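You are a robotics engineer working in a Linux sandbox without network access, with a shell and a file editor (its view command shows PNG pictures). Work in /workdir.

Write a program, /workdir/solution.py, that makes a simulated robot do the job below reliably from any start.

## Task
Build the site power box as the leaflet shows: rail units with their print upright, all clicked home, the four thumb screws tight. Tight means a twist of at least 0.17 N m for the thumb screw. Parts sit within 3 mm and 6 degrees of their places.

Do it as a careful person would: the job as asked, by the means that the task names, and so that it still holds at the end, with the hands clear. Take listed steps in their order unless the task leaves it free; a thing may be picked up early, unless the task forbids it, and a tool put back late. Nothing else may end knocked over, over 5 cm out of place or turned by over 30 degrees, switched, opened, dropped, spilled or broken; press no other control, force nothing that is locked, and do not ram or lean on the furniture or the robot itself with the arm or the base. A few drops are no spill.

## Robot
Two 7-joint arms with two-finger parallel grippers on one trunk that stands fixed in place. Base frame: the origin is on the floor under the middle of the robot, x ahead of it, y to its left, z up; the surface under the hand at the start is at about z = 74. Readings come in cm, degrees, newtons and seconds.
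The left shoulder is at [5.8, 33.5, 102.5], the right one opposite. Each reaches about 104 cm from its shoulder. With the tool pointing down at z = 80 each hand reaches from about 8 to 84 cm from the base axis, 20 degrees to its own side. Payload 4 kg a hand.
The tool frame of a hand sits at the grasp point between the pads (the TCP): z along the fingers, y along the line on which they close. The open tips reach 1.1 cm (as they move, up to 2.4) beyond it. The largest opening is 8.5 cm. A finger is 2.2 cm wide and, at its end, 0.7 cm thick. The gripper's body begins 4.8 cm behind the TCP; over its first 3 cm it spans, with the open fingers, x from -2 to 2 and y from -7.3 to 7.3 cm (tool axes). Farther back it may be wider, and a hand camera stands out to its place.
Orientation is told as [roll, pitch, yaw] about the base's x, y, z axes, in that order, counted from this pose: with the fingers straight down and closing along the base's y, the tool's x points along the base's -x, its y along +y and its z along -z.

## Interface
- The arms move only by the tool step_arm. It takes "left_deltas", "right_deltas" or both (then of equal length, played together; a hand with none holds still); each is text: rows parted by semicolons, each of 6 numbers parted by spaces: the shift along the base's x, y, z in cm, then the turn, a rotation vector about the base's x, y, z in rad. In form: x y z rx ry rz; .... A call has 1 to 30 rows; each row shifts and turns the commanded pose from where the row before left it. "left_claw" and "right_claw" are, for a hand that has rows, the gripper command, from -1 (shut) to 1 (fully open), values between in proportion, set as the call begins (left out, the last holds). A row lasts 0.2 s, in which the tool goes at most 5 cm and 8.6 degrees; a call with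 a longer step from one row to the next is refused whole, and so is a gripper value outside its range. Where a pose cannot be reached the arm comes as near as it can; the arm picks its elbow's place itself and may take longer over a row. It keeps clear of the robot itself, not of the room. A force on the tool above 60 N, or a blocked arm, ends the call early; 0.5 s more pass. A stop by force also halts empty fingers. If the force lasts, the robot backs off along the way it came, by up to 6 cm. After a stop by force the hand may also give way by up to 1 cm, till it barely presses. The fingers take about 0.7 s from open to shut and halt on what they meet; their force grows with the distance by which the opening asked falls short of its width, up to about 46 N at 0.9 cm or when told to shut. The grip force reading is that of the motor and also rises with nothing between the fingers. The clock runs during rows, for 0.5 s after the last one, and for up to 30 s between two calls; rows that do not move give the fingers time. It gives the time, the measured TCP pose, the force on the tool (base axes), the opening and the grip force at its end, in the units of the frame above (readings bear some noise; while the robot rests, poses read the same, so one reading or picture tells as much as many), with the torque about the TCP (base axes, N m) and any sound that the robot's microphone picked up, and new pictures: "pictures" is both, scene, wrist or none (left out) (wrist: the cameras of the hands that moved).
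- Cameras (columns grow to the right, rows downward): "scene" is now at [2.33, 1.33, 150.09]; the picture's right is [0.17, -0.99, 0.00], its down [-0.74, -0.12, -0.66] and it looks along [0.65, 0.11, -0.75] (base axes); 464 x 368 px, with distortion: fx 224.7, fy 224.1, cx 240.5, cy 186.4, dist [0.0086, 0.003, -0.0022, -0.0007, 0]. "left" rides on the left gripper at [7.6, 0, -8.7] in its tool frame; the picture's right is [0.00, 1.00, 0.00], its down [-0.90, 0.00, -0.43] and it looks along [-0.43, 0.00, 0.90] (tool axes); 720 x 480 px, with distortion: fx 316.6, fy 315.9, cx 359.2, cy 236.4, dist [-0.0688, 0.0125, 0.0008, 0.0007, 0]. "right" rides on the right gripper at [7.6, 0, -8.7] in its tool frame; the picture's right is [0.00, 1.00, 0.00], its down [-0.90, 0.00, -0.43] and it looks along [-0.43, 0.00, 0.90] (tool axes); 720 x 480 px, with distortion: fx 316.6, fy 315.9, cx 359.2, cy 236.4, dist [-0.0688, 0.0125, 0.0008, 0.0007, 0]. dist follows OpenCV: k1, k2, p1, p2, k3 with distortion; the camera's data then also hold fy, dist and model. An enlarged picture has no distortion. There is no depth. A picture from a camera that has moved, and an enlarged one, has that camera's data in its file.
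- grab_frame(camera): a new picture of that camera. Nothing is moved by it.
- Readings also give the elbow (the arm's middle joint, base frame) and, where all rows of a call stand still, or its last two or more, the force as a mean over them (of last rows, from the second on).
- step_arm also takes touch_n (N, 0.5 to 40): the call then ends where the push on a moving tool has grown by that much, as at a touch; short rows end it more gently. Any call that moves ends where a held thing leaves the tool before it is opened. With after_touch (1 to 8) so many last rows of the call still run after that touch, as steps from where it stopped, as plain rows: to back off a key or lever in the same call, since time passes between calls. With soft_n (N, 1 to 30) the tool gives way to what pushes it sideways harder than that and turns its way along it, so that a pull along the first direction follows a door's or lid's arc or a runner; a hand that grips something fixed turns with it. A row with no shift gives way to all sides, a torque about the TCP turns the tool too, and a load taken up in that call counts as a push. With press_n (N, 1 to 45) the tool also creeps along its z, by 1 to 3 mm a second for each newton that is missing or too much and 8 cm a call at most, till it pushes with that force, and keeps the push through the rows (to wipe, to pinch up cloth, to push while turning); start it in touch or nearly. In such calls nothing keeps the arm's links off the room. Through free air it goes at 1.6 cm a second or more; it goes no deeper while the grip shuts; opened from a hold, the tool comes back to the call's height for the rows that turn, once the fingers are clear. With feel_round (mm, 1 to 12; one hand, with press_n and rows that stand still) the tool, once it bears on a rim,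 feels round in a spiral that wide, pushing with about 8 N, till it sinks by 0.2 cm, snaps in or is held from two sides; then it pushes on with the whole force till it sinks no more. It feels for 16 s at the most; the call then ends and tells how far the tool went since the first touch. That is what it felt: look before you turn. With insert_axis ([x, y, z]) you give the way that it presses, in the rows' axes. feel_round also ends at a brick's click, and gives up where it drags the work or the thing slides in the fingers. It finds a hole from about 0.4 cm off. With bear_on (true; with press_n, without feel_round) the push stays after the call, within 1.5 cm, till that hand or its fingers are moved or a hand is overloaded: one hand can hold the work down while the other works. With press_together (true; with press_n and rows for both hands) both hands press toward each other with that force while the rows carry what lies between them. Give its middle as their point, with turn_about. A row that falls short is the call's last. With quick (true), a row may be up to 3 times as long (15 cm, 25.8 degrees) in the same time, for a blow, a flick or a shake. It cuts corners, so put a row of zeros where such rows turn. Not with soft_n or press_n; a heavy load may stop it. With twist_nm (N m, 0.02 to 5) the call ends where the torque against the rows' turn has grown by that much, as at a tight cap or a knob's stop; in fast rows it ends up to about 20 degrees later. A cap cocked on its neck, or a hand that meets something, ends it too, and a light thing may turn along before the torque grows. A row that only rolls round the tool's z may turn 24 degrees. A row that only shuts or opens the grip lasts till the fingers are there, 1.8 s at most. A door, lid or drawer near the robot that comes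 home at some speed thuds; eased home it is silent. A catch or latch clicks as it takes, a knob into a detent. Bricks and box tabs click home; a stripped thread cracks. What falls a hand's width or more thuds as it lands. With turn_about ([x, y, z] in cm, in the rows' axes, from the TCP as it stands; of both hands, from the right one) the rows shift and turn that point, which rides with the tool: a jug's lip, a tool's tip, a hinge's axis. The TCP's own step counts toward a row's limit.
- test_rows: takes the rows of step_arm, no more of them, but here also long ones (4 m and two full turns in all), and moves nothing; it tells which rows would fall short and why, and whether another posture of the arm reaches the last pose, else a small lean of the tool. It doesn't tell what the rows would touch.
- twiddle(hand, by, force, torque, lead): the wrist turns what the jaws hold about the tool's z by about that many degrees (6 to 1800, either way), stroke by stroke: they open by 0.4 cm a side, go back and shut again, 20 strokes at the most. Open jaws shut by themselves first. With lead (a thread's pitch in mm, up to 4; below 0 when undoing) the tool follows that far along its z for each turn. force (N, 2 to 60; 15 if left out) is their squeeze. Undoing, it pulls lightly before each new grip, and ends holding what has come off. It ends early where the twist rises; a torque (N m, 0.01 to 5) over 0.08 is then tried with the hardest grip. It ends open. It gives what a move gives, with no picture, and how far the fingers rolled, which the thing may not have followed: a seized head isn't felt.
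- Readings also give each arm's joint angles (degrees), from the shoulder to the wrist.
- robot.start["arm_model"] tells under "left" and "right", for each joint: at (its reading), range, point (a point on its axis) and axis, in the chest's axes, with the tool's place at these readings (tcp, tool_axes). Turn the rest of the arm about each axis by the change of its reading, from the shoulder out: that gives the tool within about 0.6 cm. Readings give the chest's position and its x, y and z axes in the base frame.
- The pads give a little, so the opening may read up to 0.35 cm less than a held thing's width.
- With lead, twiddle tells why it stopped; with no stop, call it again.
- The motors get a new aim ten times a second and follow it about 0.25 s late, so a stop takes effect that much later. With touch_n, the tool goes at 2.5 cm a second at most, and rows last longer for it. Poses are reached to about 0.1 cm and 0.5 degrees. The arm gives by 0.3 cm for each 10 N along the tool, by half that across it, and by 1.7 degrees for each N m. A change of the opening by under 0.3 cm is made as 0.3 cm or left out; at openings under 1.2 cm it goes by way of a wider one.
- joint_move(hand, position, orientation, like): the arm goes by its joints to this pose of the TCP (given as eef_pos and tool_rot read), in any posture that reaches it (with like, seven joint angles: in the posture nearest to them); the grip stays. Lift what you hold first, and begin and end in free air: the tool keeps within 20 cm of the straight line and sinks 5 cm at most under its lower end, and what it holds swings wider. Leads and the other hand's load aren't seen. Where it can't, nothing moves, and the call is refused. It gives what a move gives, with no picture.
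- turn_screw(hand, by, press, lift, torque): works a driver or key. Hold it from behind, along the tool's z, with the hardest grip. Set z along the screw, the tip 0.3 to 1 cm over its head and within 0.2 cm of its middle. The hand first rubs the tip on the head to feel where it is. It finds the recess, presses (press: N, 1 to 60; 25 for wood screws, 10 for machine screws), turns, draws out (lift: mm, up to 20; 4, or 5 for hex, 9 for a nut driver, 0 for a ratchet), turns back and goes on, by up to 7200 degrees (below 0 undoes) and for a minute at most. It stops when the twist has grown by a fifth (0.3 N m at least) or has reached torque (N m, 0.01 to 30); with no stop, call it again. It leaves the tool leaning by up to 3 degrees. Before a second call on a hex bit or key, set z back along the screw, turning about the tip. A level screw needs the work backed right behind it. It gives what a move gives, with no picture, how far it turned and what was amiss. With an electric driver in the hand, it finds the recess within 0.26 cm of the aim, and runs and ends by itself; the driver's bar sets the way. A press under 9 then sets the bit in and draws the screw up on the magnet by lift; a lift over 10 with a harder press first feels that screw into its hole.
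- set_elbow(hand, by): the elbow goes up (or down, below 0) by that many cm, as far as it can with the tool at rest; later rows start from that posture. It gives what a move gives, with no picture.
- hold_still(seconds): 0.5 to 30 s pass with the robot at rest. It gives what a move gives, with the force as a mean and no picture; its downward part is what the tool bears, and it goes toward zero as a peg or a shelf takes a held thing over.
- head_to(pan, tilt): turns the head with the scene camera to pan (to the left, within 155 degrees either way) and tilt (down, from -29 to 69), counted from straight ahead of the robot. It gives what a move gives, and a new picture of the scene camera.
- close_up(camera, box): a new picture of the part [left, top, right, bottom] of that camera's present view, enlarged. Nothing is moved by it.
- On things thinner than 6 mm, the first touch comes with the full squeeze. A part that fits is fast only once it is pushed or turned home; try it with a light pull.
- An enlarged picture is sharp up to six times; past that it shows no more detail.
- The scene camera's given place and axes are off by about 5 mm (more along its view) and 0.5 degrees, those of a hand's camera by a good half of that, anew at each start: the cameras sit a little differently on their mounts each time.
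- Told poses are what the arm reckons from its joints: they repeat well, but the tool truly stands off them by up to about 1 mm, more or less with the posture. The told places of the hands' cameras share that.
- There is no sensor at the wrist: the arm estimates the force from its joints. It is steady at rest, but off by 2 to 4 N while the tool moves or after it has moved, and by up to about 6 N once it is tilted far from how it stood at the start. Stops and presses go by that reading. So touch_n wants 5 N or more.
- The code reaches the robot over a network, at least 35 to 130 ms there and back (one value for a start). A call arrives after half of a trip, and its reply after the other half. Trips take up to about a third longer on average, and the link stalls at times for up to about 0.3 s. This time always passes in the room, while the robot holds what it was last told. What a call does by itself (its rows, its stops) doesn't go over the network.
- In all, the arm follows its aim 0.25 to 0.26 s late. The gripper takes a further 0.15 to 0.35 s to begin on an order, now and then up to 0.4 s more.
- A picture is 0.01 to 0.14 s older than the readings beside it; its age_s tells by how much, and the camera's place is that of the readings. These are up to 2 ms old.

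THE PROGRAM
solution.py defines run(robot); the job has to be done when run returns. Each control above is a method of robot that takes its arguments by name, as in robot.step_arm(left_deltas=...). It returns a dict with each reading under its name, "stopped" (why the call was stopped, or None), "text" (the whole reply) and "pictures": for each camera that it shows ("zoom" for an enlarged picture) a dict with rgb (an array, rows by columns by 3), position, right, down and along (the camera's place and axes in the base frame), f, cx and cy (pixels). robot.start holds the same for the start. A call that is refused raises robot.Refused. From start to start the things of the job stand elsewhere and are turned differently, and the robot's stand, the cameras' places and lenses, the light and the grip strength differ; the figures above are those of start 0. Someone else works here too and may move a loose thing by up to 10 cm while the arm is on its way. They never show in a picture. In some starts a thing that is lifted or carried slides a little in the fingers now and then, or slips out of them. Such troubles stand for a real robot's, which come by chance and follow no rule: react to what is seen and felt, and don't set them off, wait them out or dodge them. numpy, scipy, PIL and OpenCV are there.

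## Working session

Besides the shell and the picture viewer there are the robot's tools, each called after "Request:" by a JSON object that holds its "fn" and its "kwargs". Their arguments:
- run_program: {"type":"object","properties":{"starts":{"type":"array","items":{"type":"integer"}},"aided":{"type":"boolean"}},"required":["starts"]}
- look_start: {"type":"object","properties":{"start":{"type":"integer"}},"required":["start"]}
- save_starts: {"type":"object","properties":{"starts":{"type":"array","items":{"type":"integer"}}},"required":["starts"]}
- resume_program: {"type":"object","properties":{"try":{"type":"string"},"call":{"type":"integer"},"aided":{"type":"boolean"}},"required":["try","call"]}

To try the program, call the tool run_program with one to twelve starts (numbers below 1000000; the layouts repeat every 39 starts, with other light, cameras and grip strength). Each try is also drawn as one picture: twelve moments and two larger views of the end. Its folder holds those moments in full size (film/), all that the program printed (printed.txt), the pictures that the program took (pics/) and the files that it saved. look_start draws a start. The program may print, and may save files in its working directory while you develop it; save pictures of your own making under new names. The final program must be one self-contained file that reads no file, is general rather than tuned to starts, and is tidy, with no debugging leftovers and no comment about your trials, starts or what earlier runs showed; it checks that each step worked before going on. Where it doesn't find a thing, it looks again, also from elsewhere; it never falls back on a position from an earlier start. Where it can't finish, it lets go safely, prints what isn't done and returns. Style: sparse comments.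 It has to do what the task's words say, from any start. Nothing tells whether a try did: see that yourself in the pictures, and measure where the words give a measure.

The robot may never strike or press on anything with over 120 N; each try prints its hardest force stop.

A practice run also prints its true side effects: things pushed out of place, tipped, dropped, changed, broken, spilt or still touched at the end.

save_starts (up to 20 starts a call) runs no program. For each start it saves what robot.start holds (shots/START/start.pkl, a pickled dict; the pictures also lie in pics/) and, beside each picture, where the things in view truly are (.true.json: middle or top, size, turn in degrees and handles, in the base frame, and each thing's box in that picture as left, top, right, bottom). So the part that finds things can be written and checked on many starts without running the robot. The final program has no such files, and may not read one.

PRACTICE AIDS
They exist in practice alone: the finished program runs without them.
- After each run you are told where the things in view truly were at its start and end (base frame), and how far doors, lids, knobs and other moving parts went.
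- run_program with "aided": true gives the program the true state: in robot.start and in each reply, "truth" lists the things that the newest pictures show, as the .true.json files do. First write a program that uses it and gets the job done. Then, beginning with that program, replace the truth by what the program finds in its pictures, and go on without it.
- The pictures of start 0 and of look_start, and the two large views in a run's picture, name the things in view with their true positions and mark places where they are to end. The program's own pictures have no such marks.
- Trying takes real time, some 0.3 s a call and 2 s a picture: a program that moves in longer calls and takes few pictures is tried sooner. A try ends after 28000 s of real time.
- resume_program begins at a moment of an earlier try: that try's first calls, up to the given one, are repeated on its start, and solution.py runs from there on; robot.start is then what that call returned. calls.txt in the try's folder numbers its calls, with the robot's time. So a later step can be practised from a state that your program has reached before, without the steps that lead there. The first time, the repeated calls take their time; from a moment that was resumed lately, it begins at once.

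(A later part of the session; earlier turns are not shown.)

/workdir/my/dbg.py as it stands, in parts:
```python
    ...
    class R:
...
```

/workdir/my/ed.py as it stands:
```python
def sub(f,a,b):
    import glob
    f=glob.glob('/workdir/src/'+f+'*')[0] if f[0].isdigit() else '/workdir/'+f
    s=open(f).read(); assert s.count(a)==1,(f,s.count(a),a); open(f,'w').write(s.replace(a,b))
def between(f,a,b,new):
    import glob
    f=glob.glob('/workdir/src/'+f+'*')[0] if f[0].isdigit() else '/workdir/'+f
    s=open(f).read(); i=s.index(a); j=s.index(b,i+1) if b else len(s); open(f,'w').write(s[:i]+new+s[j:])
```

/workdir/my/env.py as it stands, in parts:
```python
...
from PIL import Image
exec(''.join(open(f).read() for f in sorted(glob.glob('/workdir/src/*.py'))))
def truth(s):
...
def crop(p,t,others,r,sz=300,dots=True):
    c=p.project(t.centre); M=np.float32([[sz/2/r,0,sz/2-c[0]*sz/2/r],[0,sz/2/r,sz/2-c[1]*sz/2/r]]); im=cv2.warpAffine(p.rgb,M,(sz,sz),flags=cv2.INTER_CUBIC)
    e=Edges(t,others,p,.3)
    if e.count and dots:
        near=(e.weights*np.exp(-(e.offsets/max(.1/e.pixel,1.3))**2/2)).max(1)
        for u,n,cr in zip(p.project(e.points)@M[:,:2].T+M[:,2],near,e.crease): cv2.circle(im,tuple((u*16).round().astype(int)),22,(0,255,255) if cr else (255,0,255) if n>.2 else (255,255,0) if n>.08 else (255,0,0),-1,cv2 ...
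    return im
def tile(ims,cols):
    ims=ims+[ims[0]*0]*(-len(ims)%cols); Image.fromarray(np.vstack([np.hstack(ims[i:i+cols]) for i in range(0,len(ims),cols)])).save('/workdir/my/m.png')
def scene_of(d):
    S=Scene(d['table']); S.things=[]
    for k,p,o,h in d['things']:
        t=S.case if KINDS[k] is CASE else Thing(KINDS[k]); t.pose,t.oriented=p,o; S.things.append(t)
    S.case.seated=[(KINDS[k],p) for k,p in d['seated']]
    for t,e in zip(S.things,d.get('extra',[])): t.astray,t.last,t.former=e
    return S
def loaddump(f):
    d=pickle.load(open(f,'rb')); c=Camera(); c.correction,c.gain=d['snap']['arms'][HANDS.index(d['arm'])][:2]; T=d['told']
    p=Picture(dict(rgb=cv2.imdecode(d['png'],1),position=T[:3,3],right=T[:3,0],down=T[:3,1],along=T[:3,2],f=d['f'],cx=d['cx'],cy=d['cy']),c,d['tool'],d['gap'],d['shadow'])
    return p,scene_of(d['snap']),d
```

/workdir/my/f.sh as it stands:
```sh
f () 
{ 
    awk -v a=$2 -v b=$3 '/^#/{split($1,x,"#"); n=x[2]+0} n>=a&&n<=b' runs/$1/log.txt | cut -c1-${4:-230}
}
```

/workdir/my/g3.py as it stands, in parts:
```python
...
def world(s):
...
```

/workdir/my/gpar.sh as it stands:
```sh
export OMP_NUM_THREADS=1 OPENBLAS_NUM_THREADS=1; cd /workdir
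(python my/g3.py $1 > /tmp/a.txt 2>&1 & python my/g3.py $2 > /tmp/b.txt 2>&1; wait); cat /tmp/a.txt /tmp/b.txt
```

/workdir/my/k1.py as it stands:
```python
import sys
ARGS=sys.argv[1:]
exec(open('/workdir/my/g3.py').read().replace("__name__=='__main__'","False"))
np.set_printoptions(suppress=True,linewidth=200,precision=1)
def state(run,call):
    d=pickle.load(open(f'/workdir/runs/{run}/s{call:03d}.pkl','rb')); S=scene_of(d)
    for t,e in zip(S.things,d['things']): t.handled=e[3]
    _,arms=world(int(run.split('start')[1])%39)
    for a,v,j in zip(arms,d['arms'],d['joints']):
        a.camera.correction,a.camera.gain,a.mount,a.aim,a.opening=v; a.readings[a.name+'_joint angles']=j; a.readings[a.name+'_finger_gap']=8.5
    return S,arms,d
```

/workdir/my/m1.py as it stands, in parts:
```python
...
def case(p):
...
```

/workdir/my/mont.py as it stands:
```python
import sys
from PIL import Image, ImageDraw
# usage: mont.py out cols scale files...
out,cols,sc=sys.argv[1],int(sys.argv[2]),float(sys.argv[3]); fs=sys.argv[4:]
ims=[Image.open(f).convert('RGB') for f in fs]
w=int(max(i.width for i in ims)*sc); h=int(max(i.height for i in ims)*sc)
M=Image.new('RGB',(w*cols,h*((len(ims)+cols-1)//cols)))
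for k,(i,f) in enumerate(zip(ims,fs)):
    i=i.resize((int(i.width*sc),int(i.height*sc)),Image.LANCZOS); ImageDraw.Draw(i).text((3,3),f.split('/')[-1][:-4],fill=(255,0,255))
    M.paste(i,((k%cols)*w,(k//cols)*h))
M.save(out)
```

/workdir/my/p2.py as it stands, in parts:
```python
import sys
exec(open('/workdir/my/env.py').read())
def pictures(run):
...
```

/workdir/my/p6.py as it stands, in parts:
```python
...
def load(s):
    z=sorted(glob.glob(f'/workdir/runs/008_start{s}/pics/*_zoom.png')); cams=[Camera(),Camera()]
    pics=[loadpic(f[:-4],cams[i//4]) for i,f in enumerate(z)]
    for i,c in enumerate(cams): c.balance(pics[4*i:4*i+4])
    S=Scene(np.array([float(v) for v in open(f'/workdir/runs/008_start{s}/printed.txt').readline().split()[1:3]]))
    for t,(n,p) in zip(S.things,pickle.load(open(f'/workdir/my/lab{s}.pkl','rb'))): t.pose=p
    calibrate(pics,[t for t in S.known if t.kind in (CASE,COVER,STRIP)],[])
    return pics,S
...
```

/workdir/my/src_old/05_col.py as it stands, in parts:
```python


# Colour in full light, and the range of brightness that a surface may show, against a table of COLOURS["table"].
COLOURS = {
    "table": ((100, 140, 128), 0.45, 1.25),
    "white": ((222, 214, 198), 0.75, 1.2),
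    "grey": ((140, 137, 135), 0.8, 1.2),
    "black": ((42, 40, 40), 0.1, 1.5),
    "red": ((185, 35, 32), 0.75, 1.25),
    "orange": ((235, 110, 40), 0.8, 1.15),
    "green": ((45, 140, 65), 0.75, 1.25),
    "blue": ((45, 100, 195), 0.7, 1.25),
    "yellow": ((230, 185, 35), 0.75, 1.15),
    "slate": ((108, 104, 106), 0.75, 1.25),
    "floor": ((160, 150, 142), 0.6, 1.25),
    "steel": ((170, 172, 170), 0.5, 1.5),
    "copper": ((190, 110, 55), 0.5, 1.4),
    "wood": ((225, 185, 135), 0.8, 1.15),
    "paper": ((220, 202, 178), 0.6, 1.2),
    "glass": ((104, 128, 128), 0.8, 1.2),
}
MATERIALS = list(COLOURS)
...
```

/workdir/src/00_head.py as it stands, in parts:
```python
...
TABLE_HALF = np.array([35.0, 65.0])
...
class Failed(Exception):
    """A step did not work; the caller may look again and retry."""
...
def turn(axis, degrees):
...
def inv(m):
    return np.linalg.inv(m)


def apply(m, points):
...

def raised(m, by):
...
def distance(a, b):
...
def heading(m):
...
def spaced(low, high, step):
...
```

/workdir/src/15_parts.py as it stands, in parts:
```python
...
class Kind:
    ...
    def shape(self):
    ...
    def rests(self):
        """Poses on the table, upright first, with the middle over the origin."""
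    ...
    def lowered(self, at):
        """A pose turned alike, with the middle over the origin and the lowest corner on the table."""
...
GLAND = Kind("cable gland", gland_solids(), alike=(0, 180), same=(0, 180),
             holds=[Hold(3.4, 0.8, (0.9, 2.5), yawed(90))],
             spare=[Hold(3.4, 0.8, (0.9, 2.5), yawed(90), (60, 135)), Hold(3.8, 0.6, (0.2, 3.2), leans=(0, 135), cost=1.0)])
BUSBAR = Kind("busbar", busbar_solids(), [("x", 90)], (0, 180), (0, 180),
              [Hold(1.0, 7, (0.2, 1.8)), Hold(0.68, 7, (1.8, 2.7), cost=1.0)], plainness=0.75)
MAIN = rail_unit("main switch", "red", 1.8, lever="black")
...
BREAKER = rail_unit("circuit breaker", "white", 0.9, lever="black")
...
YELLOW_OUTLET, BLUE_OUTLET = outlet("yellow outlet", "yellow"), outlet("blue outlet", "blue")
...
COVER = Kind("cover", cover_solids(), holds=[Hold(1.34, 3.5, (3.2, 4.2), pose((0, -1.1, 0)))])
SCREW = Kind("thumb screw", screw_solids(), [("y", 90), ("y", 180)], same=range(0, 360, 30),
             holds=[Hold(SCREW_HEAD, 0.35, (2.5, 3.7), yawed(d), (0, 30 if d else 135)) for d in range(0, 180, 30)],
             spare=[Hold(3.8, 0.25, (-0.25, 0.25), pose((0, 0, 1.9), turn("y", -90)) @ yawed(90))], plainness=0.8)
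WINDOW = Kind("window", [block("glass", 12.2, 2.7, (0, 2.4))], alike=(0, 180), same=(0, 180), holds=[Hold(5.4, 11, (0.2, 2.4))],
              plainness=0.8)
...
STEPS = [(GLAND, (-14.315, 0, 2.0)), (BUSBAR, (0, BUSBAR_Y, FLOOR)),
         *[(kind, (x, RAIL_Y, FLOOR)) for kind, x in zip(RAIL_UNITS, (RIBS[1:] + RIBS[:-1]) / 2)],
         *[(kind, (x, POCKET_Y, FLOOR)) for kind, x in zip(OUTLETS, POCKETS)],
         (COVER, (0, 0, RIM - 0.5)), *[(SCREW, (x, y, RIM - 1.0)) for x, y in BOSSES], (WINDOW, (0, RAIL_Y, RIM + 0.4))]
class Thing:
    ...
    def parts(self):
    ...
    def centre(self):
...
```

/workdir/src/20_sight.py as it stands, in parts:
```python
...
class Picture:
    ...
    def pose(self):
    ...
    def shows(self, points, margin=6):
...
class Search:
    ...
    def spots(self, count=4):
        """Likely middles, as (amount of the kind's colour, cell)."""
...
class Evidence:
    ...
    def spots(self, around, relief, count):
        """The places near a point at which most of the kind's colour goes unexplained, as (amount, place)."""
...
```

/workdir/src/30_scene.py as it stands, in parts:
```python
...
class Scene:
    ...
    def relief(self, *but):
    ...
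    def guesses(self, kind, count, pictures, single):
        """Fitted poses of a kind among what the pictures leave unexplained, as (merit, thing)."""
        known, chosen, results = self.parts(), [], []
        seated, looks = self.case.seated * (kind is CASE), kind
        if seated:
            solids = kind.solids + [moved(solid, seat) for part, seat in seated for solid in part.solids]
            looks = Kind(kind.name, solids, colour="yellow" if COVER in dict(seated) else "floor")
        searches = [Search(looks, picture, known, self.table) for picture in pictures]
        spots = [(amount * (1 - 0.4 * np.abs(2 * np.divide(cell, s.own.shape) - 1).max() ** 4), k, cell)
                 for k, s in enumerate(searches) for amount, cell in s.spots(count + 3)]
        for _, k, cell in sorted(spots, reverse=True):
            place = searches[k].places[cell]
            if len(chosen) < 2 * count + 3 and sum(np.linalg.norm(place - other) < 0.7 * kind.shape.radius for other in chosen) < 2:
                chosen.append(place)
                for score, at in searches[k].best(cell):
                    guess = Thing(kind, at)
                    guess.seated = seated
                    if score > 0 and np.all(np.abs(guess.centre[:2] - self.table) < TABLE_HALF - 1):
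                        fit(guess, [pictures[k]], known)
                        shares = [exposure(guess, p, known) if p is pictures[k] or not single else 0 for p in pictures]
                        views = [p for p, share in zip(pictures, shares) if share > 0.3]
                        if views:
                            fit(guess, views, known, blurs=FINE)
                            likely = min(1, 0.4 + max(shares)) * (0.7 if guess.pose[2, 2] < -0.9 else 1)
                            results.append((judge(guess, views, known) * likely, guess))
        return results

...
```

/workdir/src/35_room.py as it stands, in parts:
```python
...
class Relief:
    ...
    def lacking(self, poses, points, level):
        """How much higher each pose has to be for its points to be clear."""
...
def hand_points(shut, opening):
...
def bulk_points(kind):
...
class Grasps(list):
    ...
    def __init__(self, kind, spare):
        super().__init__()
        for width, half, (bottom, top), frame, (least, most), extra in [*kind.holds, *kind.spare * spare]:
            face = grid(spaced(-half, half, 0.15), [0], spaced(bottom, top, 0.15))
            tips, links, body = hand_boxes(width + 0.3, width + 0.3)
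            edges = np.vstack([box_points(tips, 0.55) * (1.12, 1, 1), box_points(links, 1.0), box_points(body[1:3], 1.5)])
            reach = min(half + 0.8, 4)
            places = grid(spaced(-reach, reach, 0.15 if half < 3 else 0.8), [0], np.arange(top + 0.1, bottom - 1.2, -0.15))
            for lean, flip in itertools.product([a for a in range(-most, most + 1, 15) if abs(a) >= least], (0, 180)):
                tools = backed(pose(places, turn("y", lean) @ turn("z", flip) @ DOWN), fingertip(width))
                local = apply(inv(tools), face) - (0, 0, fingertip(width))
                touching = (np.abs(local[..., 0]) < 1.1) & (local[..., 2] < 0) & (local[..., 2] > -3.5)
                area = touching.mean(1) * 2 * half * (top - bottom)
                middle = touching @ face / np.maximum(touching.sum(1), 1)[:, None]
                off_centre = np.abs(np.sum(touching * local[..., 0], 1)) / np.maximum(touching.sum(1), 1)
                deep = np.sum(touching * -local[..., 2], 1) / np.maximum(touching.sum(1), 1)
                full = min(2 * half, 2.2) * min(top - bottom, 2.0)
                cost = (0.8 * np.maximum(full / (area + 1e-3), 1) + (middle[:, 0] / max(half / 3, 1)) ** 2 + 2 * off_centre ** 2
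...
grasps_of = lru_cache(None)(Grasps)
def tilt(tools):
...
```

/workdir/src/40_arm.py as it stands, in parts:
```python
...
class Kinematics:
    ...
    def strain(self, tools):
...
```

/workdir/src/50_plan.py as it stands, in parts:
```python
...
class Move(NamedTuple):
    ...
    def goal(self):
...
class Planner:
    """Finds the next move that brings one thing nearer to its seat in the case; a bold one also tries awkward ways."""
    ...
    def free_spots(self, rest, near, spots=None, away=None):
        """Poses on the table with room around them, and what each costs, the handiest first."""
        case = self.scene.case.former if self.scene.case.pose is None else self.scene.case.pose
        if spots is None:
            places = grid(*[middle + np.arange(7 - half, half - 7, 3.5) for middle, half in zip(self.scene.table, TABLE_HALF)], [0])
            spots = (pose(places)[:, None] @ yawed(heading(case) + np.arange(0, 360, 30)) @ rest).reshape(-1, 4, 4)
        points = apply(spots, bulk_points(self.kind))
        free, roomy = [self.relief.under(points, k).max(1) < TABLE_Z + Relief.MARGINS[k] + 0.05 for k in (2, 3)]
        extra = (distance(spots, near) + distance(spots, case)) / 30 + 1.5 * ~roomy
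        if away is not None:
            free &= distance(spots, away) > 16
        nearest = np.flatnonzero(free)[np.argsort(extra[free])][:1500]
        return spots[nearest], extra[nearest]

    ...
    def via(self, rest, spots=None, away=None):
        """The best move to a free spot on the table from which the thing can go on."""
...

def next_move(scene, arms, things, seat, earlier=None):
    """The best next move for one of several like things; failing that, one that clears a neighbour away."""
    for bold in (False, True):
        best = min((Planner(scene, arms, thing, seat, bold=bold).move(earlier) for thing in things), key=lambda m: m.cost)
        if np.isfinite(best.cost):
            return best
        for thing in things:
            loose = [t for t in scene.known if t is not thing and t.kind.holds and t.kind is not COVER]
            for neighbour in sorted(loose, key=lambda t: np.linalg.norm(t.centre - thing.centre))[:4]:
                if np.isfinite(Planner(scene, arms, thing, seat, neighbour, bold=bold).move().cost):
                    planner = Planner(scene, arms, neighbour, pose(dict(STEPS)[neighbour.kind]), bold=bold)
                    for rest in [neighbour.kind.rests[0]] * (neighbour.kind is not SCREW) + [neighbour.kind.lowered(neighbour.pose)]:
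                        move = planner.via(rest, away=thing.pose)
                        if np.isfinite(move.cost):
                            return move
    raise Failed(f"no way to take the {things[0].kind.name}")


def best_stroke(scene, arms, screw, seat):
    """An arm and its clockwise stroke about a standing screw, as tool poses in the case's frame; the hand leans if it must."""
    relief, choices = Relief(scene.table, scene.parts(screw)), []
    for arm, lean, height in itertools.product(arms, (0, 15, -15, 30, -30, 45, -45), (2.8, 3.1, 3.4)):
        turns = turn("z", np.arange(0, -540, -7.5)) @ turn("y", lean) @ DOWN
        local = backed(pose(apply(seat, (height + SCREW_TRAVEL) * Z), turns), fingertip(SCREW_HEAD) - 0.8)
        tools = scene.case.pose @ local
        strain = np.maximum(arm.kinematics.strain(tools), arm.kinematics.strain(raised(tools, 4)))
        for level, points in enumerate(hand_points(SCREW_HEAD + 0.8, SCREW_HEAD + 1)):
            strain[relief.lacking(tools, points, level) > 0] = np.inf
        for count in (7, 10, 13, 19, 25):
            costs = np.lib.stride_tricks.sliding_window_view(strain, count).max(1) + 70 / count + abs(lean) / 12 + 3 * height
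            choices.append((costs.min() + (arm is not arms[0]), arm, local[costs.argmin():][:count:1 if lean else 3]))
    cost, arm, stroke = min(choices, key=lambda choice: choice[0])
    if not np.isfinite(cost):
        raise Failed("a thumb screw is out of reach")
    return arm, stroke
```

View /workdir/my/m.png

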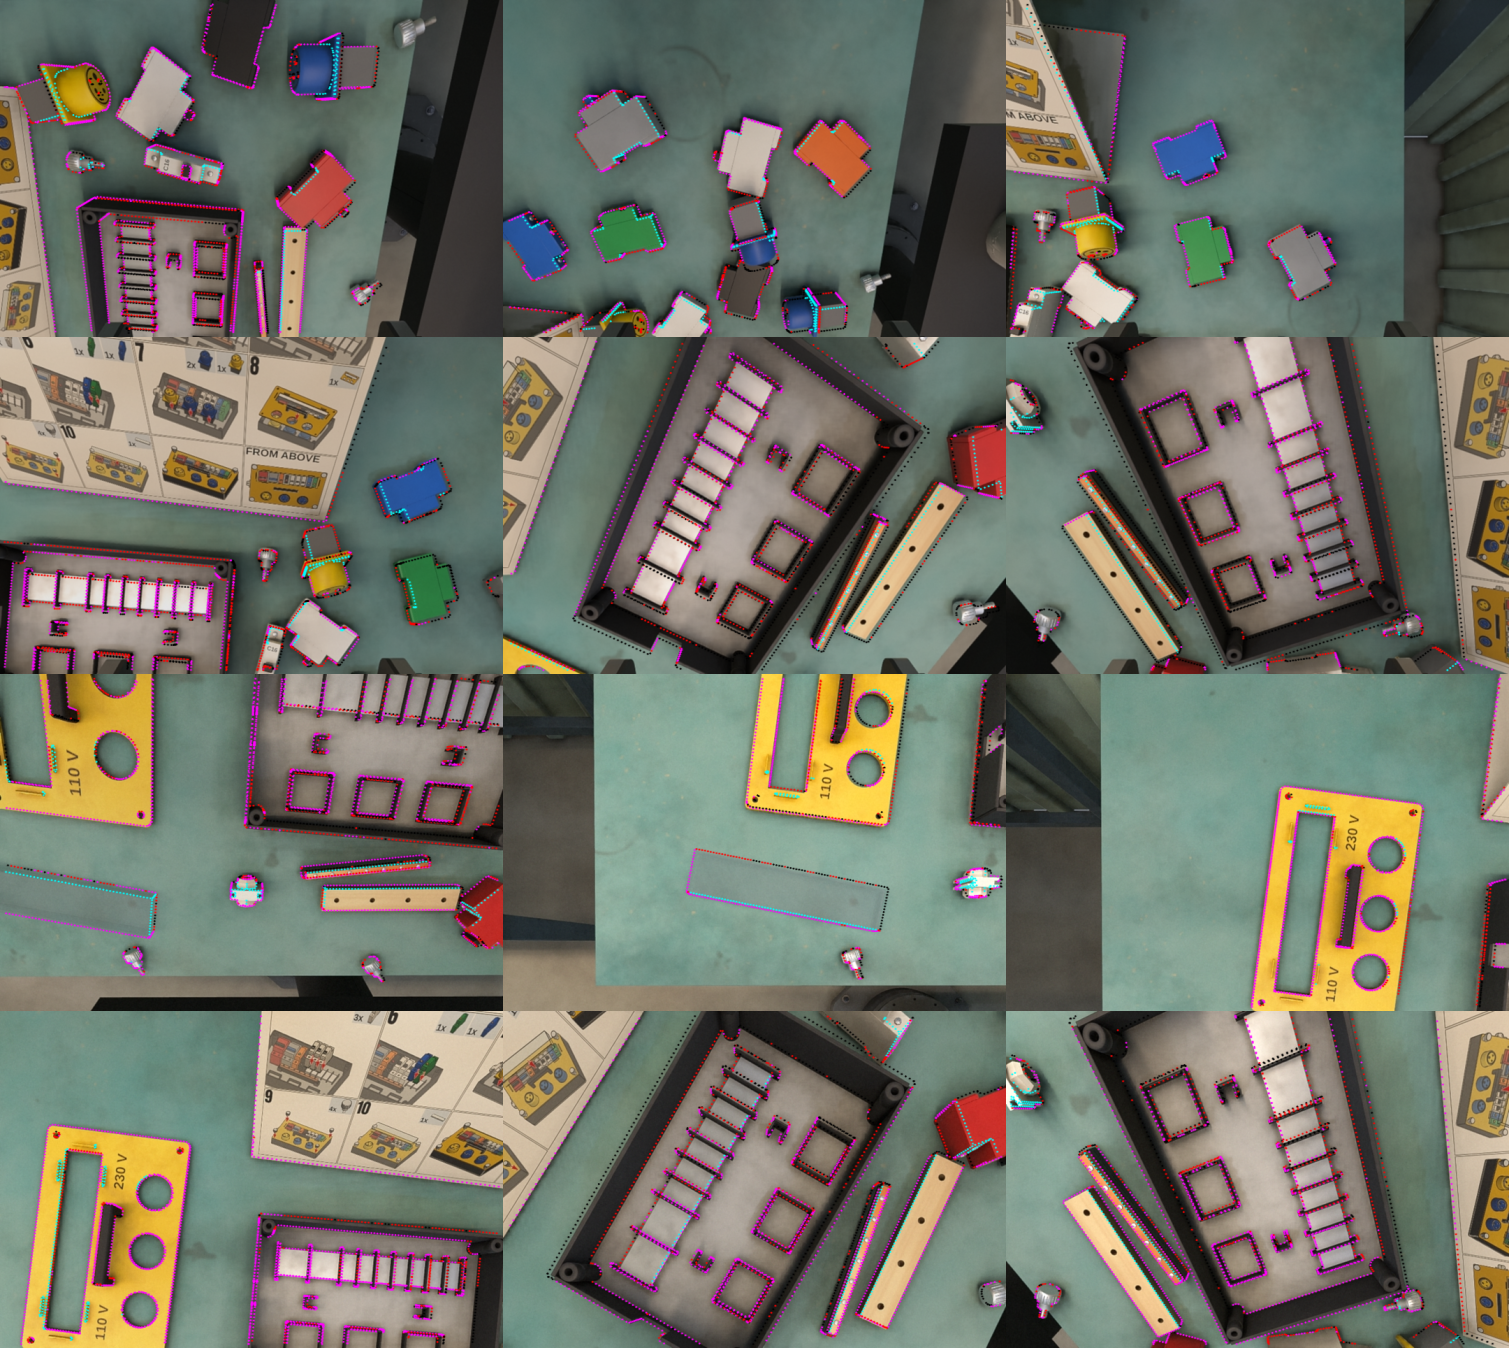

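```bash
cd /workdir; cat my/p2.py; cat src/05_col.py; sed -n '/^def cast/,$p' src/10_shape.py; cat > /tmp/k.py <<'E'
src=open('/workdir/my/env.py').read().replace("exec(''.join(open(f).read() for f in sorted(glob.glob('/workdir/src/*.py'))))","exec(''.join(open(f).read() for f in sorted(glob.glob('/workdir/src/*.py'))).replace('< TABLE_HALF - 1)','< TABLE_HALF + 1)'))")
exec(src)
fs=sorted(glob.glob('runs/023_start58/p0*.pkl'))
last=max(int(f[-7:-4]) for f in glob.glob('runs/023_start58/s0*.pkl') if int(f[-7:-4])<80)
S=scene_of(pickle.load(open(f'runs/023_start58/s{last:03d}.pkl','rb'))); print(S.table)
ims=[]
for f in fs[:34]:
    p,_,d=loaddump(f)
    if p.shows(np.array([24,-27,75.])):
        g=sorted(S.guesses(SCREW,1,[p],False),key=lambda g:-g[0]); print(f,[(round(m,2),t.centre.round(1).tolist()) for m,t in g[:3]])
        if g: ims.append(crop(p,g[0][1],S.parts(),50))
tile(ims,4)
E
python /tmp/k.py
```

```text
import sys
exec(open('/workdir/my/env.py').read())
def pictures(run):
    cams={h:Camera() for h in HANDS}; pics=[]
    for f in sorted(glob.glob(f'/workdir/runs/{run}/p0[0-3]*.pkl')):
        p,S,d=loaddump(f)
        if S.known: break
        p.camera=cams[d['arm']]; pics.append(p); table=S.table
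    for c in cams.values(): c.balance([p for p in pics if p.camera is c])
    return pics,table
def survey(run):
    pics,table=pictures(run); s=int(run.split('start')[1])
    t0=time.time(); S=Scene(table); t00=table.copy(); S.align(pics); S.search(pics,LARGE,True); t1=time.time()
    calibrate(pics,S.known,[]); S.find_leaflet(pics); print(t00,S.table.round(1),"leaf",(S.things[1].pose[:2,3]-S.table).round(1),round(heading(S.things[1].pose),1),round(S.things[1].merit,2),end=" "); S.search(pics); tr=truth(s); out=[]
    for t in S.known:
        d=min(tr,key=lambda q:np.linalg.norm(q['centre']-t.centre)); e=np.linalg.norm(d['centre']-t.centre)
        intr=t.kind not in(LEAFLET,STRIP,WINDOW,SCREW)
        if intr and (e>.45 or abs(t.pose[2,2]-np.cos(np.radians(d['tilt'])))>.15): out.append('%s %.2f BAD %.1f'%(t.kind.name[:7],t.merit,e))
        elif t.kind is SCREW: out.append('%.2f%s'%(t.merit,t.centre.round().astype(int)[:2]))
        elif t.merit<.68: out.append('%s %.2f'%(t.kind.name[:7],t.merit))
    print(s,len(pics),'t %.0f %.0f'%(t1-t0,time.time()-t1),'LOST',[t.kind.name for t in S.lost],'|',', '.join(out),'odd',[o.round().astype(int)[:2].tolist() for p in pics for o in S.strangers(p)],flush=True)
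    return pics,S
if __name__=='__main__':
    for s in sys.argv[1:]: survey(s if 'start' in s else '018_start'+s)
# ---------------------------------------------------------------- colours

# Each material in deep shade, in dim light and in full light, when the table has the colour TABLE_TINT.
TABLE_TINT = np.array([108.0, 140.0, 133.0])
COLOURS = {
    "table": ((34, 48, 46), (67, 88, 83), (134, 173, 164)),
    "glass": ((56, 73, 73), (74, 93, 93), (141, 173, 173)),
    "white": ((66, 71, 66), (190, 187, 176), (255, 255, 247)),
    "grey": ((47, 51, 50), (122, 124, 122), (190, 190, 187)),
    "slate": ((36, 42, 43), (82, 86, 85), (150, 150, 147)),
    "black": ((8, 8, 8), (15, 15, 15), (90, 86, 81)),
    "floor": ((55, 55, 52), (92, 90, 86), (238, 230, 212)),
    "steel": ((45, 52, 50), (98, 104, 100), (255, 255, 255)),
    "paper": ((78, 73, 63), (180, 168, 152), (260, 246, 224)),
    "wood": ((45, 40, 24), (195, 168, 125), (265, 235, 182)),
    "copper": ((65, 38, 15), (185, 112, 62), (262, 245, 195)),
    "brass": ((60, 50, 20), (120, 100, 40), (230, 195, 90)),
    "red": ((42, 19, 16), (160, 34, 30), (230, 68, 58)),
    "orange": ((100, 42, 12), (215, 97, 27), (265, 132, 48)),
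    "yellow": ((55, 48, 6), (168, 137, 22), (255, 210, 65)),
    "green": ((16, 52, 24), (44, 130, 66), (80, 188, 102)),
    "blue": ((18, 37, 72), (38, 75, 142), (78, 132, 222)),
}
MATERIALS = list(COLOURS)
BLACK = MATERIALS.index("black")
SHINE = np.array([{"copper": 1.8, "brass": 1.5, "steel": 1.4}.get(m, 1) for m in MATERIALS], np.float32)
PALEST = np.array([0.58 if m in ("red", "orange", "yellow", "green", "blue") else 1 for m in MATERIALS], np.float32)


def opponent(rgb):
    """Brightness, warmth and greenness."""
    return rgb @ np.array([[1 / 3, 1, -0.5], [1 / 3, 0, 1], [1 / 3, -1, -0.5]], np.float32)


SHADES = opponent(np.array(list(COLOURS.values()), np.float32))
HUES = np.array([[np.interp(np.arange(256), np.r_[0, s[:, 0]], np.r_[0, s[:, k]]) for k in (1, 2)] for s in SHADES], np.float32)


def likeness(colour, material, lit=True):
    """How well opponent colours suit a material, from 0 to 1; lit surfaces face upward, and a sheen makes them paler."""
    light = colour[..., 0]
    level = np.clip(light, 0, 255).astype(int)
    warm, green = HUES[material, 0, level], HUES[material, 1, level]
    strength = (colour[..., 1] * warm + 4 * colour[..., 2] * green) / (warm ** 2 + 4 * green ** 2 + 1)
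    strength = np.clip(strength, PALEST[material], 1)
    warm, green = warm * strength, green * strength
    vivid, very_green = np.abs(warm), np.maximum(np.abs(green) - 14, 0)
    low = np.where(lit, SHADES[material, 1, 0], SHADES[material, 0, 0])
    mirroring = np.where(np.equal(material, BLACK) & np.logical_not(lit), np.clip((60 - light) / 15, 0, 1), 0)
    errors = [(light - np.clip(light, low, SHADES[material, 2, 0] / np.sqrt(strength))) / (5 + 0.1 * light + 0.12 * vivid + 0.2 * very_green),
              (colour[..., 1] - warm) / (7 + 0.04 * light + 0.14 * vivid + 10 * mirroring),
              (colour[..., 2] - green) / (2.6 + 0.012 * light + 0.035 * vivid + 0.17 * very_green + 3 * mirroring)]
    return np.exp(-sum(e ** 2 for e in errors) / 2 / SHINE[material] ** 2)
def cast(parts, eye, targets):
    """What rays meet first among (shape, pose) pairs and the table: depth, material, normal, part index."""
    rays = targets - eye
    depth = (TABLE_Z - eye[2]) / np.minimum(rays[:, 2], -1e-6)
    material, owner, normal = np.zeros(len(rays), int), np.full(len(rays), -1), np.tile(Z, (len(rays), 1))
    for index, (shape, at) in enumerate(parts):
        near = np.flatnonzero(np.linalg.norm(np.cross(unit(rays), apply(at, shape.centre) - eye), axis=1) < shape.radius)
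        if len(near):
            d, m, n = shape.cast(apply(inv(at), eye), apply(inv(at), targets[near]))
            hit = d < depth[near]
            near = near[hit]
            depth[near], material[near], normal[near], owner[near] = d[hit], m[hit], n[hit] @ at[:3, :3].T, index
    return depth, material, normal, owner


[59.3  5.1]
runs/023_start58/p006.pkl [(np.float64(0.71), [25.0, -26.8, 75.1]), (np.float64(0.39), [25.3, -26.6, 75.9]), (np.float64(0.19), [42.5, 0.2, 75.1])]
runs/023_start58/p008.pkl [(np.float64(0.78), [25.0, -27.2, 75.1]), (np.float64(0.34), [25.4, -26.9, 75.9]), (np.float64(0.26), [39.5, -36.6, 75.1])]
runs/023_start58/p050.pkl [(np.float64(0.45), [25.3, -25.2, 75.1]), (np.float64(0.34), [25.5, -26.6, 75.9]), (np.float64(0.27), [38.8, 8.5, 75.1])]
runs/023_start58/p052.pkl [(np.float64(0.5), [23.9, -41.6, 75.1]), (np.float64(0.39), [24.6, -25.6, 75.1]), (np.float64(0.35), [23.9, -7.6, 75.1])]
runs/023_start58/p054.pkl [(np.float64(0.72), [24.6, -26.8, 75.1]), (np.float64(0.3), [23.9, -47.4, 75.1]), (np.float64(0.29), [23.9, -41.5, 75.1])]
```

View /workdir/my/m.png

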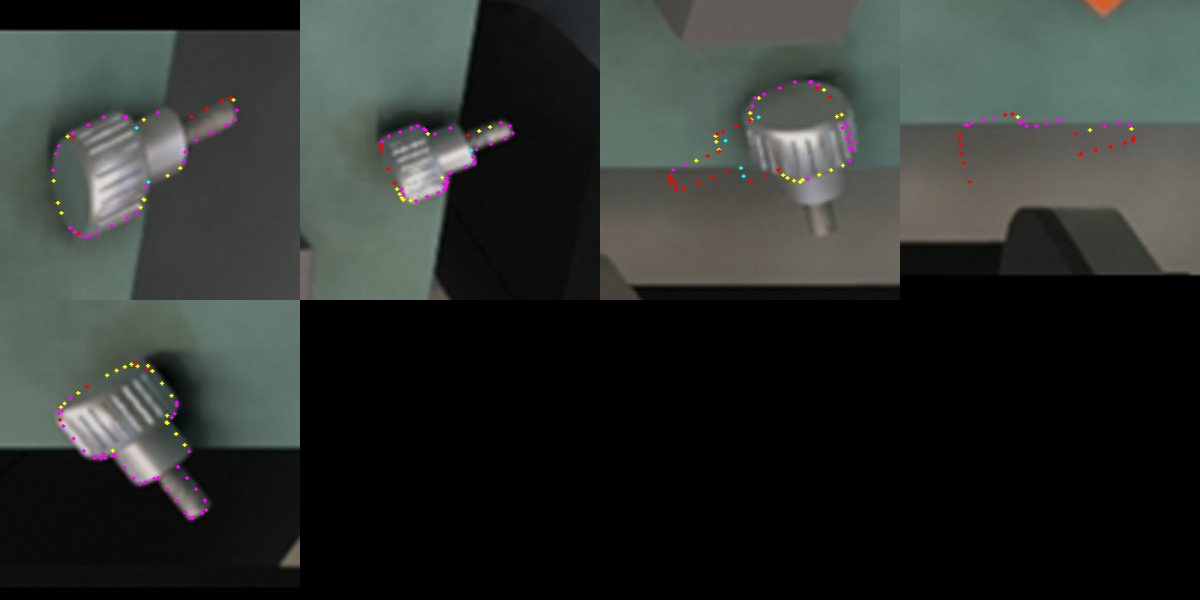

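```bash
cd /workdir; cat > /tmp/e.py <<'E'
from ed import *
sub('30','''                    if score > 0 and np.all(np.abs(guess.centre[:2] - self.table) < TABLE_HALF - 1):
''','''                    inward = np.min(TABLE_HALF - np.abs(guess.centre[:2] - self.table))
                    if score > 0 and inward > -0.5:
''')
sub('30','''(0.7 if guess.pose[2, 2] < -0.9 else 1)
''','''(0.7 if guess.pose[2, 2] < -0.9 else 1) * (0.8 if inward < 1 else 1)
''')
E
PYTHONPATH=/workdir/my python /tmp/e.py; . my/f.sh; f 023_start56 36 50 230; echo; f 023_start56 113 160 200 | grep -v "^#"; cd runs/023_start56; python /workdir/my/mont.py /workdir/my/m.png 2 1 v038.jpg v04[3-6].jpg 2>&1 | tail -1; ls v0[3-9]*
```

```text
#36 89s step_ Ldeltas=1 Lclaw=0.06 | [65.22 14.34 80.01] t1 F[ 2. -2.  1.] g4.48  
#37 90s step_ Ldeltas=2 | [65.21 14.36 82.47] t1 F[1. 0. 2.] g4.48  
== busbar at call 37 cpu 68 real 328
#38 95s step_ Ldeltas=15 Lclaw=1.0 | [44.68  1.44 84.98] t0 F[ 0. -2.  1.] g8.48  
  look v039 odd [] screw  0.94 d0.25o ; busbar 0.56 d0.10o e[ 0.1 -0.1 -0.1]; thumb  0.86 d0.18o 
TAKE busbar left cost 1.2 w1.0 tilt 0/0 [44.55  1.4  74.  ] t0 h79  -> seat
#40 97s step_ Ldeltas=2 Lclaw=-0.51 | [44.51  1.46 81.2 ] t0 F[1. 0. 2.] g2.03  
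#41 100s step_ Ldeltas=3 touch_n=12 | [44.57  1.4  76.88] t0 F[ 1. -1.  2.] g2.03  
#42 101s step_ Ldeltas=1 Lclaw=-1.0 | [44.58  1.41 76.99] t0 F[0. 0. 3.] g1.01  
#43 102s step_ Ldeltas=2 | [44.6   1.36 78.53] t0 F[0. 0. 3.] g0.79  
#44 108s step_ Ldeltas=27 | [64.32 -0.1  80.93] t0 F[-0. -0. -0.] g0.79  
  look v045 odd [] case 0.91 d0.26o e[0.1 0.1 0. ]; screw  0.85 d0.46o 
  hold 0.69 [-0.01  0.17  0.  ] [-0.3 -0.2  0.1] e[0.2 0.1 1.5]
#46 110s step_ Ldeltas=1 | [64.25  0.12 80.96] t0 F[ 0. -1. -0.] g0.79  
#47 112s step_ Ldeltas=3 touch_n=10 | [64.33  0.12 79.13] t0 F[-0.  0.  4.] g0.79 STOP  2 : touch 
#48 113s step_ Ldeltas=2 touch_n=10 | [64.32  0.13 79.13] t0 F[ 1. -1.  2.] g0.79 STOP  1 : touch 
  proud 1.53
#49 114s step_ Ldeltas=2 | [64.35  0.13 79.66] t0 F[ 0. -1.  0.] g0.79  
#50 116s step_ Ldeltas=2 touch_n=10 | [64.35  0.09 79.12] t0 F[-1. -2.  2.] g0.79 STOP  2 : touch 

  proud 1.38
FAILED the busbar does not go into its place
  look v117 odd [] screw  0.90 d0.26o ; thumb  0.91 d0.28o 
  hold 0.72 [ 0.   -0.02  0.02] [-0.8 -0.3  0.2] e[0.2 0.  1.3]
  look v123 odd [] 
  hold 0.75 [0.01 0.02 0.03] [-0.4 -0.1  0.1] e[0.2 0.1 1.3]
  look v129 odd [] window 0.66 d0.00o 
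  hold 0.72 [-0.01  0.06  0.15] [-0.  -0.4 -0.1] e[0.2 0.1 1. ]
NOTE lost@136 busba 0.72
== busbar at call 136 cpu 78 real 505
NOTE search@140 busba:0.61[60 26 75]
  look v142 odd [] cover 0.77 d0.21o e[ 0.1 -0.2 -0. ]; window 0.84 d0.46o ; busbar 0.53 d0.15o e[ 0.  -0.1 -0.1]
TAKE busbar left cost 1.2 w1.0 tilt 0/0 [60.33 25.74 74.  ] t0 h90  -> seat
  look v148 odd [] case 0.93 d0.03o e[0.1 0.1 0. ]; screw  0.71 d0.30o 
  hold 0.74 [0.08 0.08 0.01] [-0.2  0.5  0.2] e[ 0.2  0.1 -0. ]
  proud 0.04
== main switch at call 153 cpu 82 real 547
  look v156 odd [] case 0.86 d0.17o e[ 0.2 -0.1  0. ]; main s 0.89 d0.09o e[ 0.1 -0.1  0. ]; earth  0.96 d0.07o e[ 0.1 -0.1  0. ]; earth  0.89 d0.09o e[ 0.1 -0.1  0. ]; thumb  0.81 d0.05o 
TAKE main switch right cost 5.3 w4.5 tilt 30/30 [ 71.82 -22.39  74.  ] t0 h-94  -> seat
FileNotFoundError: [Errno 2] No such file or directory: 'v038.jpg'
v032.jpg
v039.jpg
v045.jpg
v069.jpg
v093.jpg
```

View /workdir/my/m.png

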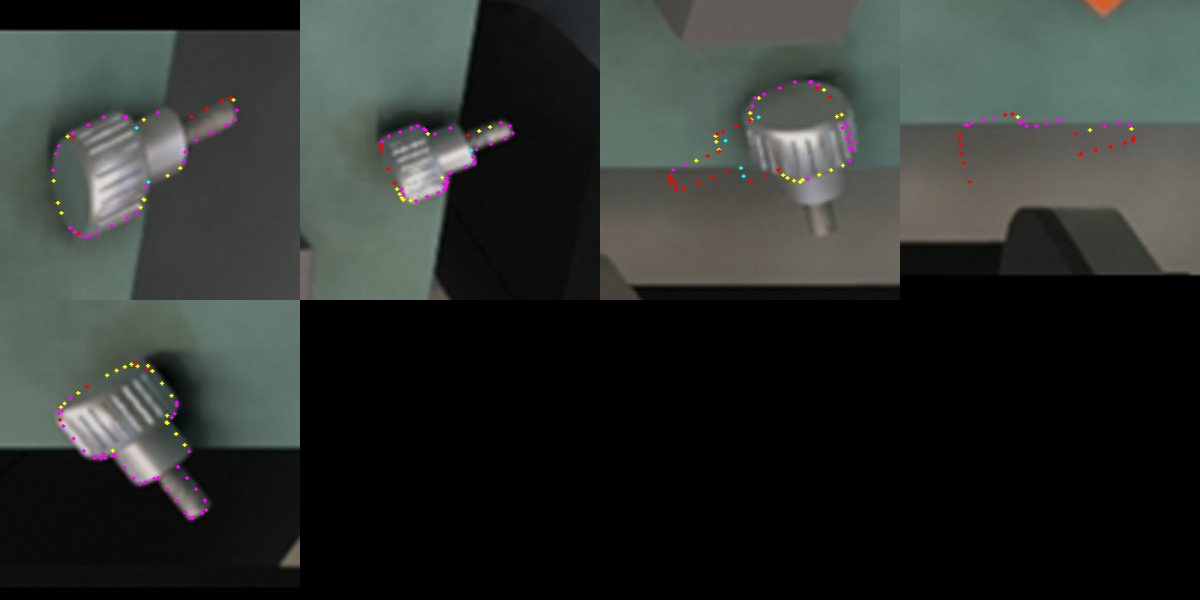

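```bash
cd /workdir; cat > /tmp/e.py <<'E'
from ed import *
between('50','def next_move(','def best_stroke','''def clearing_move(scene, arms, thing, seat, bold):
    """A move that takes away a neighbour which is in the way of a thing or of its seat, or None."""
    def possible(without):
        return np.isfinite(Planner(scene, arms, thing, seat, *without, bold=bold).move().cost)

    ends = np.array([thing.pose, scene.case.pose @ seat])
    loose = [t for t in scene.known if t is not thing and t.kind.holds]
    near = sorted(loose, key=lambda t: distance(ends, t.pose).min() - t.kind.shape.radius)[:5]
    if possible(near):
        for neighbour in [n for n in near if not possible([t for t in near if t is not n])] or near:
            kind = neighbour.kind
            planner = Planner(scene, arms, neighbour, pose(dict(STEPS)[kind]), bold=bold)
            for rest in [kind.rests[0]] * (kind is not SCREW) + [kind.lowered(neighbour.pose)]:
                move = planner.via(rest, away=ends)
                if np.isfinite(move.cost):
                    return move


def next_move(scene, arms, things, seat, earlier=None):
    """The best next move for one of several like things; failing that, one that clears a neighbour away."""
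    for bold in (False, True):
        best = min((Planner(scene, arms, thing, seat, bold=bold).move(earlier) for thing in things), key=lambda m: m.cost)
        if np.isfinite(best.cost):
            return best
        for thing in things:
            if move := clearing_move(scene, arms, thing, seat, bold):
                return move
    raise Failed(f"no way to take the {things[0].kind.name}")


''')
sub('50','''            free &= distance(spots, away) > 16
''','''            free &= distance(spots[:, None], away).min(1) > 12 + self.kind.shape.radius
''')
sub('35','''            for lean, flip in itertools.product([a for a in range(-most, most + 1, 15) if abs(a) >= least], (0, 180)):
''','''            leans = spaced(-most, most, 7.5 if spare else 15)
            for lean, flip in itertools.product(leans[np.abs(leans) >= least], (0, 180)):
''')
E
PYTHONPATH=/workdir/my python /tmp/e.py
cat > /tmp/k.py <<'E'
exec(open('/workdir/my/k1.py').read())
for k in (SCREW,BREAKER,MAIN,GLAND,BLUE_OUTLET,COVER,WINDOW,BUSBAR):
    t0=time.time(); a=len(grasps_of(k,False)); t1=time.time(); print(k.name,a,len(grasps_of(k,True)),'%.1f %.1f'%(t1-t0,time.time()-t1))
for run,call in (('023_start56',555),('023_start60',None)):
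    call=call or max(int(f[-7:-4]) for f in glob.glob(f'runs/{run}/s*.pkl'))
    S,arms,d=state(run,call); kind,place=STEPS[len(S.case.seated)]
    for t in S.known:
        if t.kind is kind:
            seat=raised(pose(place),.6*(kind is SCREW)); t0=time.time()
            try: m=next_move(S,arms,[t],seat); print(run,t.centre,m.thing.kind.name,m.cost,(m.grasp.width,tilt(m.tool),m.goal[:3,3]),time.time()-t0)
            except Failed as e: print(e)
E
python /tmp/k.py; bash my/gpar.sh "20 38" "31 21"
```

```text
thumb screw 5008 10460 1.1 2.0
circuit breaker 5084 21476 2.8 10.9
main switch 6340 24220 5.3 15.0
cable gland 1008 10316 0.3 3.3
blue outlet 7992 27112 11.7 31.8
cover 560 1024 0.3 0.6
window 856 1608 0.4 0.7
busbar 984 1808 0.3 0.6
no way to take the thumb screw
no way to take the thumb screw
023_start56 [53.3 11.7 75.1] thumb screw 6.136666536870838 (3.8, np.float64(0.0), array([51.1, 13.5, 75.1])) 3.5643703937530518
023_start60 [43.2  1.9 75.7] main switch 6.080726099404938 (4.5, np.float64(0.0), array([ 58.9, -42.5,  74. ])) 1.6462452411651611
20 [66. 11.] n 30 t80 
38 [70. -5.] n 39 t27 supp:l30/60W(21)r30/30(6)
31 [65. 10.] n 28 t72 circ:FAIL[79. 18. 75.]
21 [58. -6.] n 39 t36 
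```

```bash
cd /workdir; cat > my/k2.py <<'E'
exec(open('/workdir/my/k1.py').read())
def why(S,arms,t,top=8):
    G=grasps_of(t.kind,True); R=S.relief(t); rows=[]
    lift=R.lacking(t.pose,bulk_points(t.kind),3)+1
    print(t.kind.name,t.centre,'local',apply(inv(S.case.pose),t.centre),'h',round(heading(t.pose@pose(rotation=turn('y',-90)))),'lift',lift)
    T=t.pose@G.tools; ok=(tilt(T)<76)&(np.abs(T[:,2,1])<.2)
    for f in np.unique(G.families[ok]):
        k=np.flatnonzero(G.families==f); k=k[G.openings[k]==G.openings[k].min()]
        room=np.array([R.lacking(T[k],pts,l) for l,pts in enumerate(hand_points(G.widths[k[0]],G.openings[k[0]]))]).T; i=room.max(1).argmin()
        st=[np.max([a.kinematics.strain(raised(T[k[i]],h)) for h in (0,lift)]) for a in arms]; st0=[a.kinematics.strain(T[k[i]]) for a in arms]
        rows.append((max(room[i].max(),0)+3*(min(st)>99),'w%.1f t%.0f z%s x%s lack %s strain %s %s'%(G.widths[k[0]],tilt(T[k[i]]),T[k[i],:3,2],T[k[i],:3,0],room[i].round(2).tolist(),np.array(st0),np.array(st))))
    for _,r in sorted(rows)[:top]: print('  ',r)
E
cat > /tmp/k.py <<'E'
exec(open('/workdir/my/k2.py').read())
S,arms,d=state('023_start56',555)
for t in [t for t in S.known if t.kind is SCREW][:2]: why(S,arms,t,5)
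S,arms=world(31); why(S,arms,min(S.known,key=lambda t:np.linalg.norm(t.centre-(79,18,75))))
E
python /tmp/k.py
```

```text
thumb screw [77.5 19.7 75.1] local [-19.5  12.4   1.1] h -101 lift 3.0
   w3.8 t8 z[ 0.1 -0.  -1. ] x[ 1.  -0.2  0.1] lack [-1.03, 0.29, -9.75] strain [0.2 inf] [0.3 inf]
   w3.8 t8 z[ 0.1 -0.  -1. ] x[-1.   0.2 -0.1] lack [-1.03, 0.29, -9.18] strain [3.7 inf] [ 4. inf]
   w3.8 t15 z[ 0.3 -0.  -1. ] x[ 0.9 -0.2  0.3] lack [-1.04, 1.19, -8.94] strain [ 0. inf] [ 0. inf]
   w3.8 t15 z[ 0.3 -0.  -1. ] x[-0.9  0.2 -0.3] lack [-1.04, 1.19, -7.8] strain [1.7 inf] [1.9 inf]
   w3.8 t23 z[ 0.4 -0.1 -0.9] x[ 0.9 -0.2  0.4] lack [-0.9, 1.95, -7.83] strain [ 0. inf] [ 0. inf]
thumb screw [78.4 -9.8 75.1] local [10.  13.3  1.1] h -121 lift 3.0
   w3.8 t15 z[ 0.2 -0.1 -1. ] x[ 0.8 -0.5  0.3] lack [-1.04, 1.59, -2.34] strain [inf  2.] [inf 2.4]
   w3.8 t15 z[ 0.2 -0.1 -1. ] x[-0.8  0.5 -0.3] lack [-1.04, 1.59, -0.4] strain [inf  2.] [inf 2.4]
   w2.2 t15 z[ 0.1  0.2 -1. ] x[-0.5 -0.8 -0.3] lack [-0.69, 1.94, -3.41] strain [inf 0.2] [inf 0.3]
   w2.2 t15 z[ 0.1  0.2 -1. ] x[0.5 0.8 0.3] lack [-0.69, 1.94, -3.53] strain [inf 0.2] [inf 0.3]
   w3.8 t23 z[ 0.3 -0.2 -0.9] x[ 0.8 -0.5  0.4] lack [-0.9, 1.96, -1.23] strain [3.2 0.1] [3.6 0.1]
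circuit breaker [79.4 17.5 74.9] local [-7.5 14.4  0.9] h 150 lift 8.400001525878906
   w8.0 t15 z[ 0.2 -0.1 -1. ] x[ 0.8 -0.5  0.3] lack [0.62, 0.72, -0.93] strain [0.1 inf] [0.5 inf]
   w8.0 t15 z[ 0.2 -0.1 -1. ] x[-0.8  0.5 -0.3] lack [0.62, 0.72, 0.2] strain [0.7 inf] [1.3 inf]
   w4.5 t8 z[ 0.1 -0.1 -1. ] x[ 0.9 -0.5  0.1] lack [1.35, 1.07, -4.22] strain [0.1 inf] [0.7 inf]
   w4.5 t8 z[ 0.1 -0.1 -1. ] x[-0.9  0.5 -0.1] lack [1.35, 1.07, -3.65] strain [0.8 inf] [1.6 inf]
   w8.0 t23 z[ 0.3 -0.2 -0.9] x[ 0.8 -0.5  0.4] lack [1.05, 1.52, 0.43] strain [ 0. inf] [ 0. inf]
   w8.0 t23 z[ 0.3 -0.2 -0.9] x[-0.8  0.5 -0.4] lack [-0.87, 1.58, 0.19] strain [0.2 inf] [0.4 inf]
   w4.5 t23 z[ 0.3 -0.2 -0.9] x[ 0.8 -0.5  0.4] lack [1.74, 1.58, -2.31] strain [ 0. inf] [ 0. inf]
   w4.5 t23 z[ 0.3 -0.2 -0.9] x[-0.8  0.5 -0.4] lack [1.74, 1.58, -0.62] strain [0.1 inf] [0.2 inf]
```

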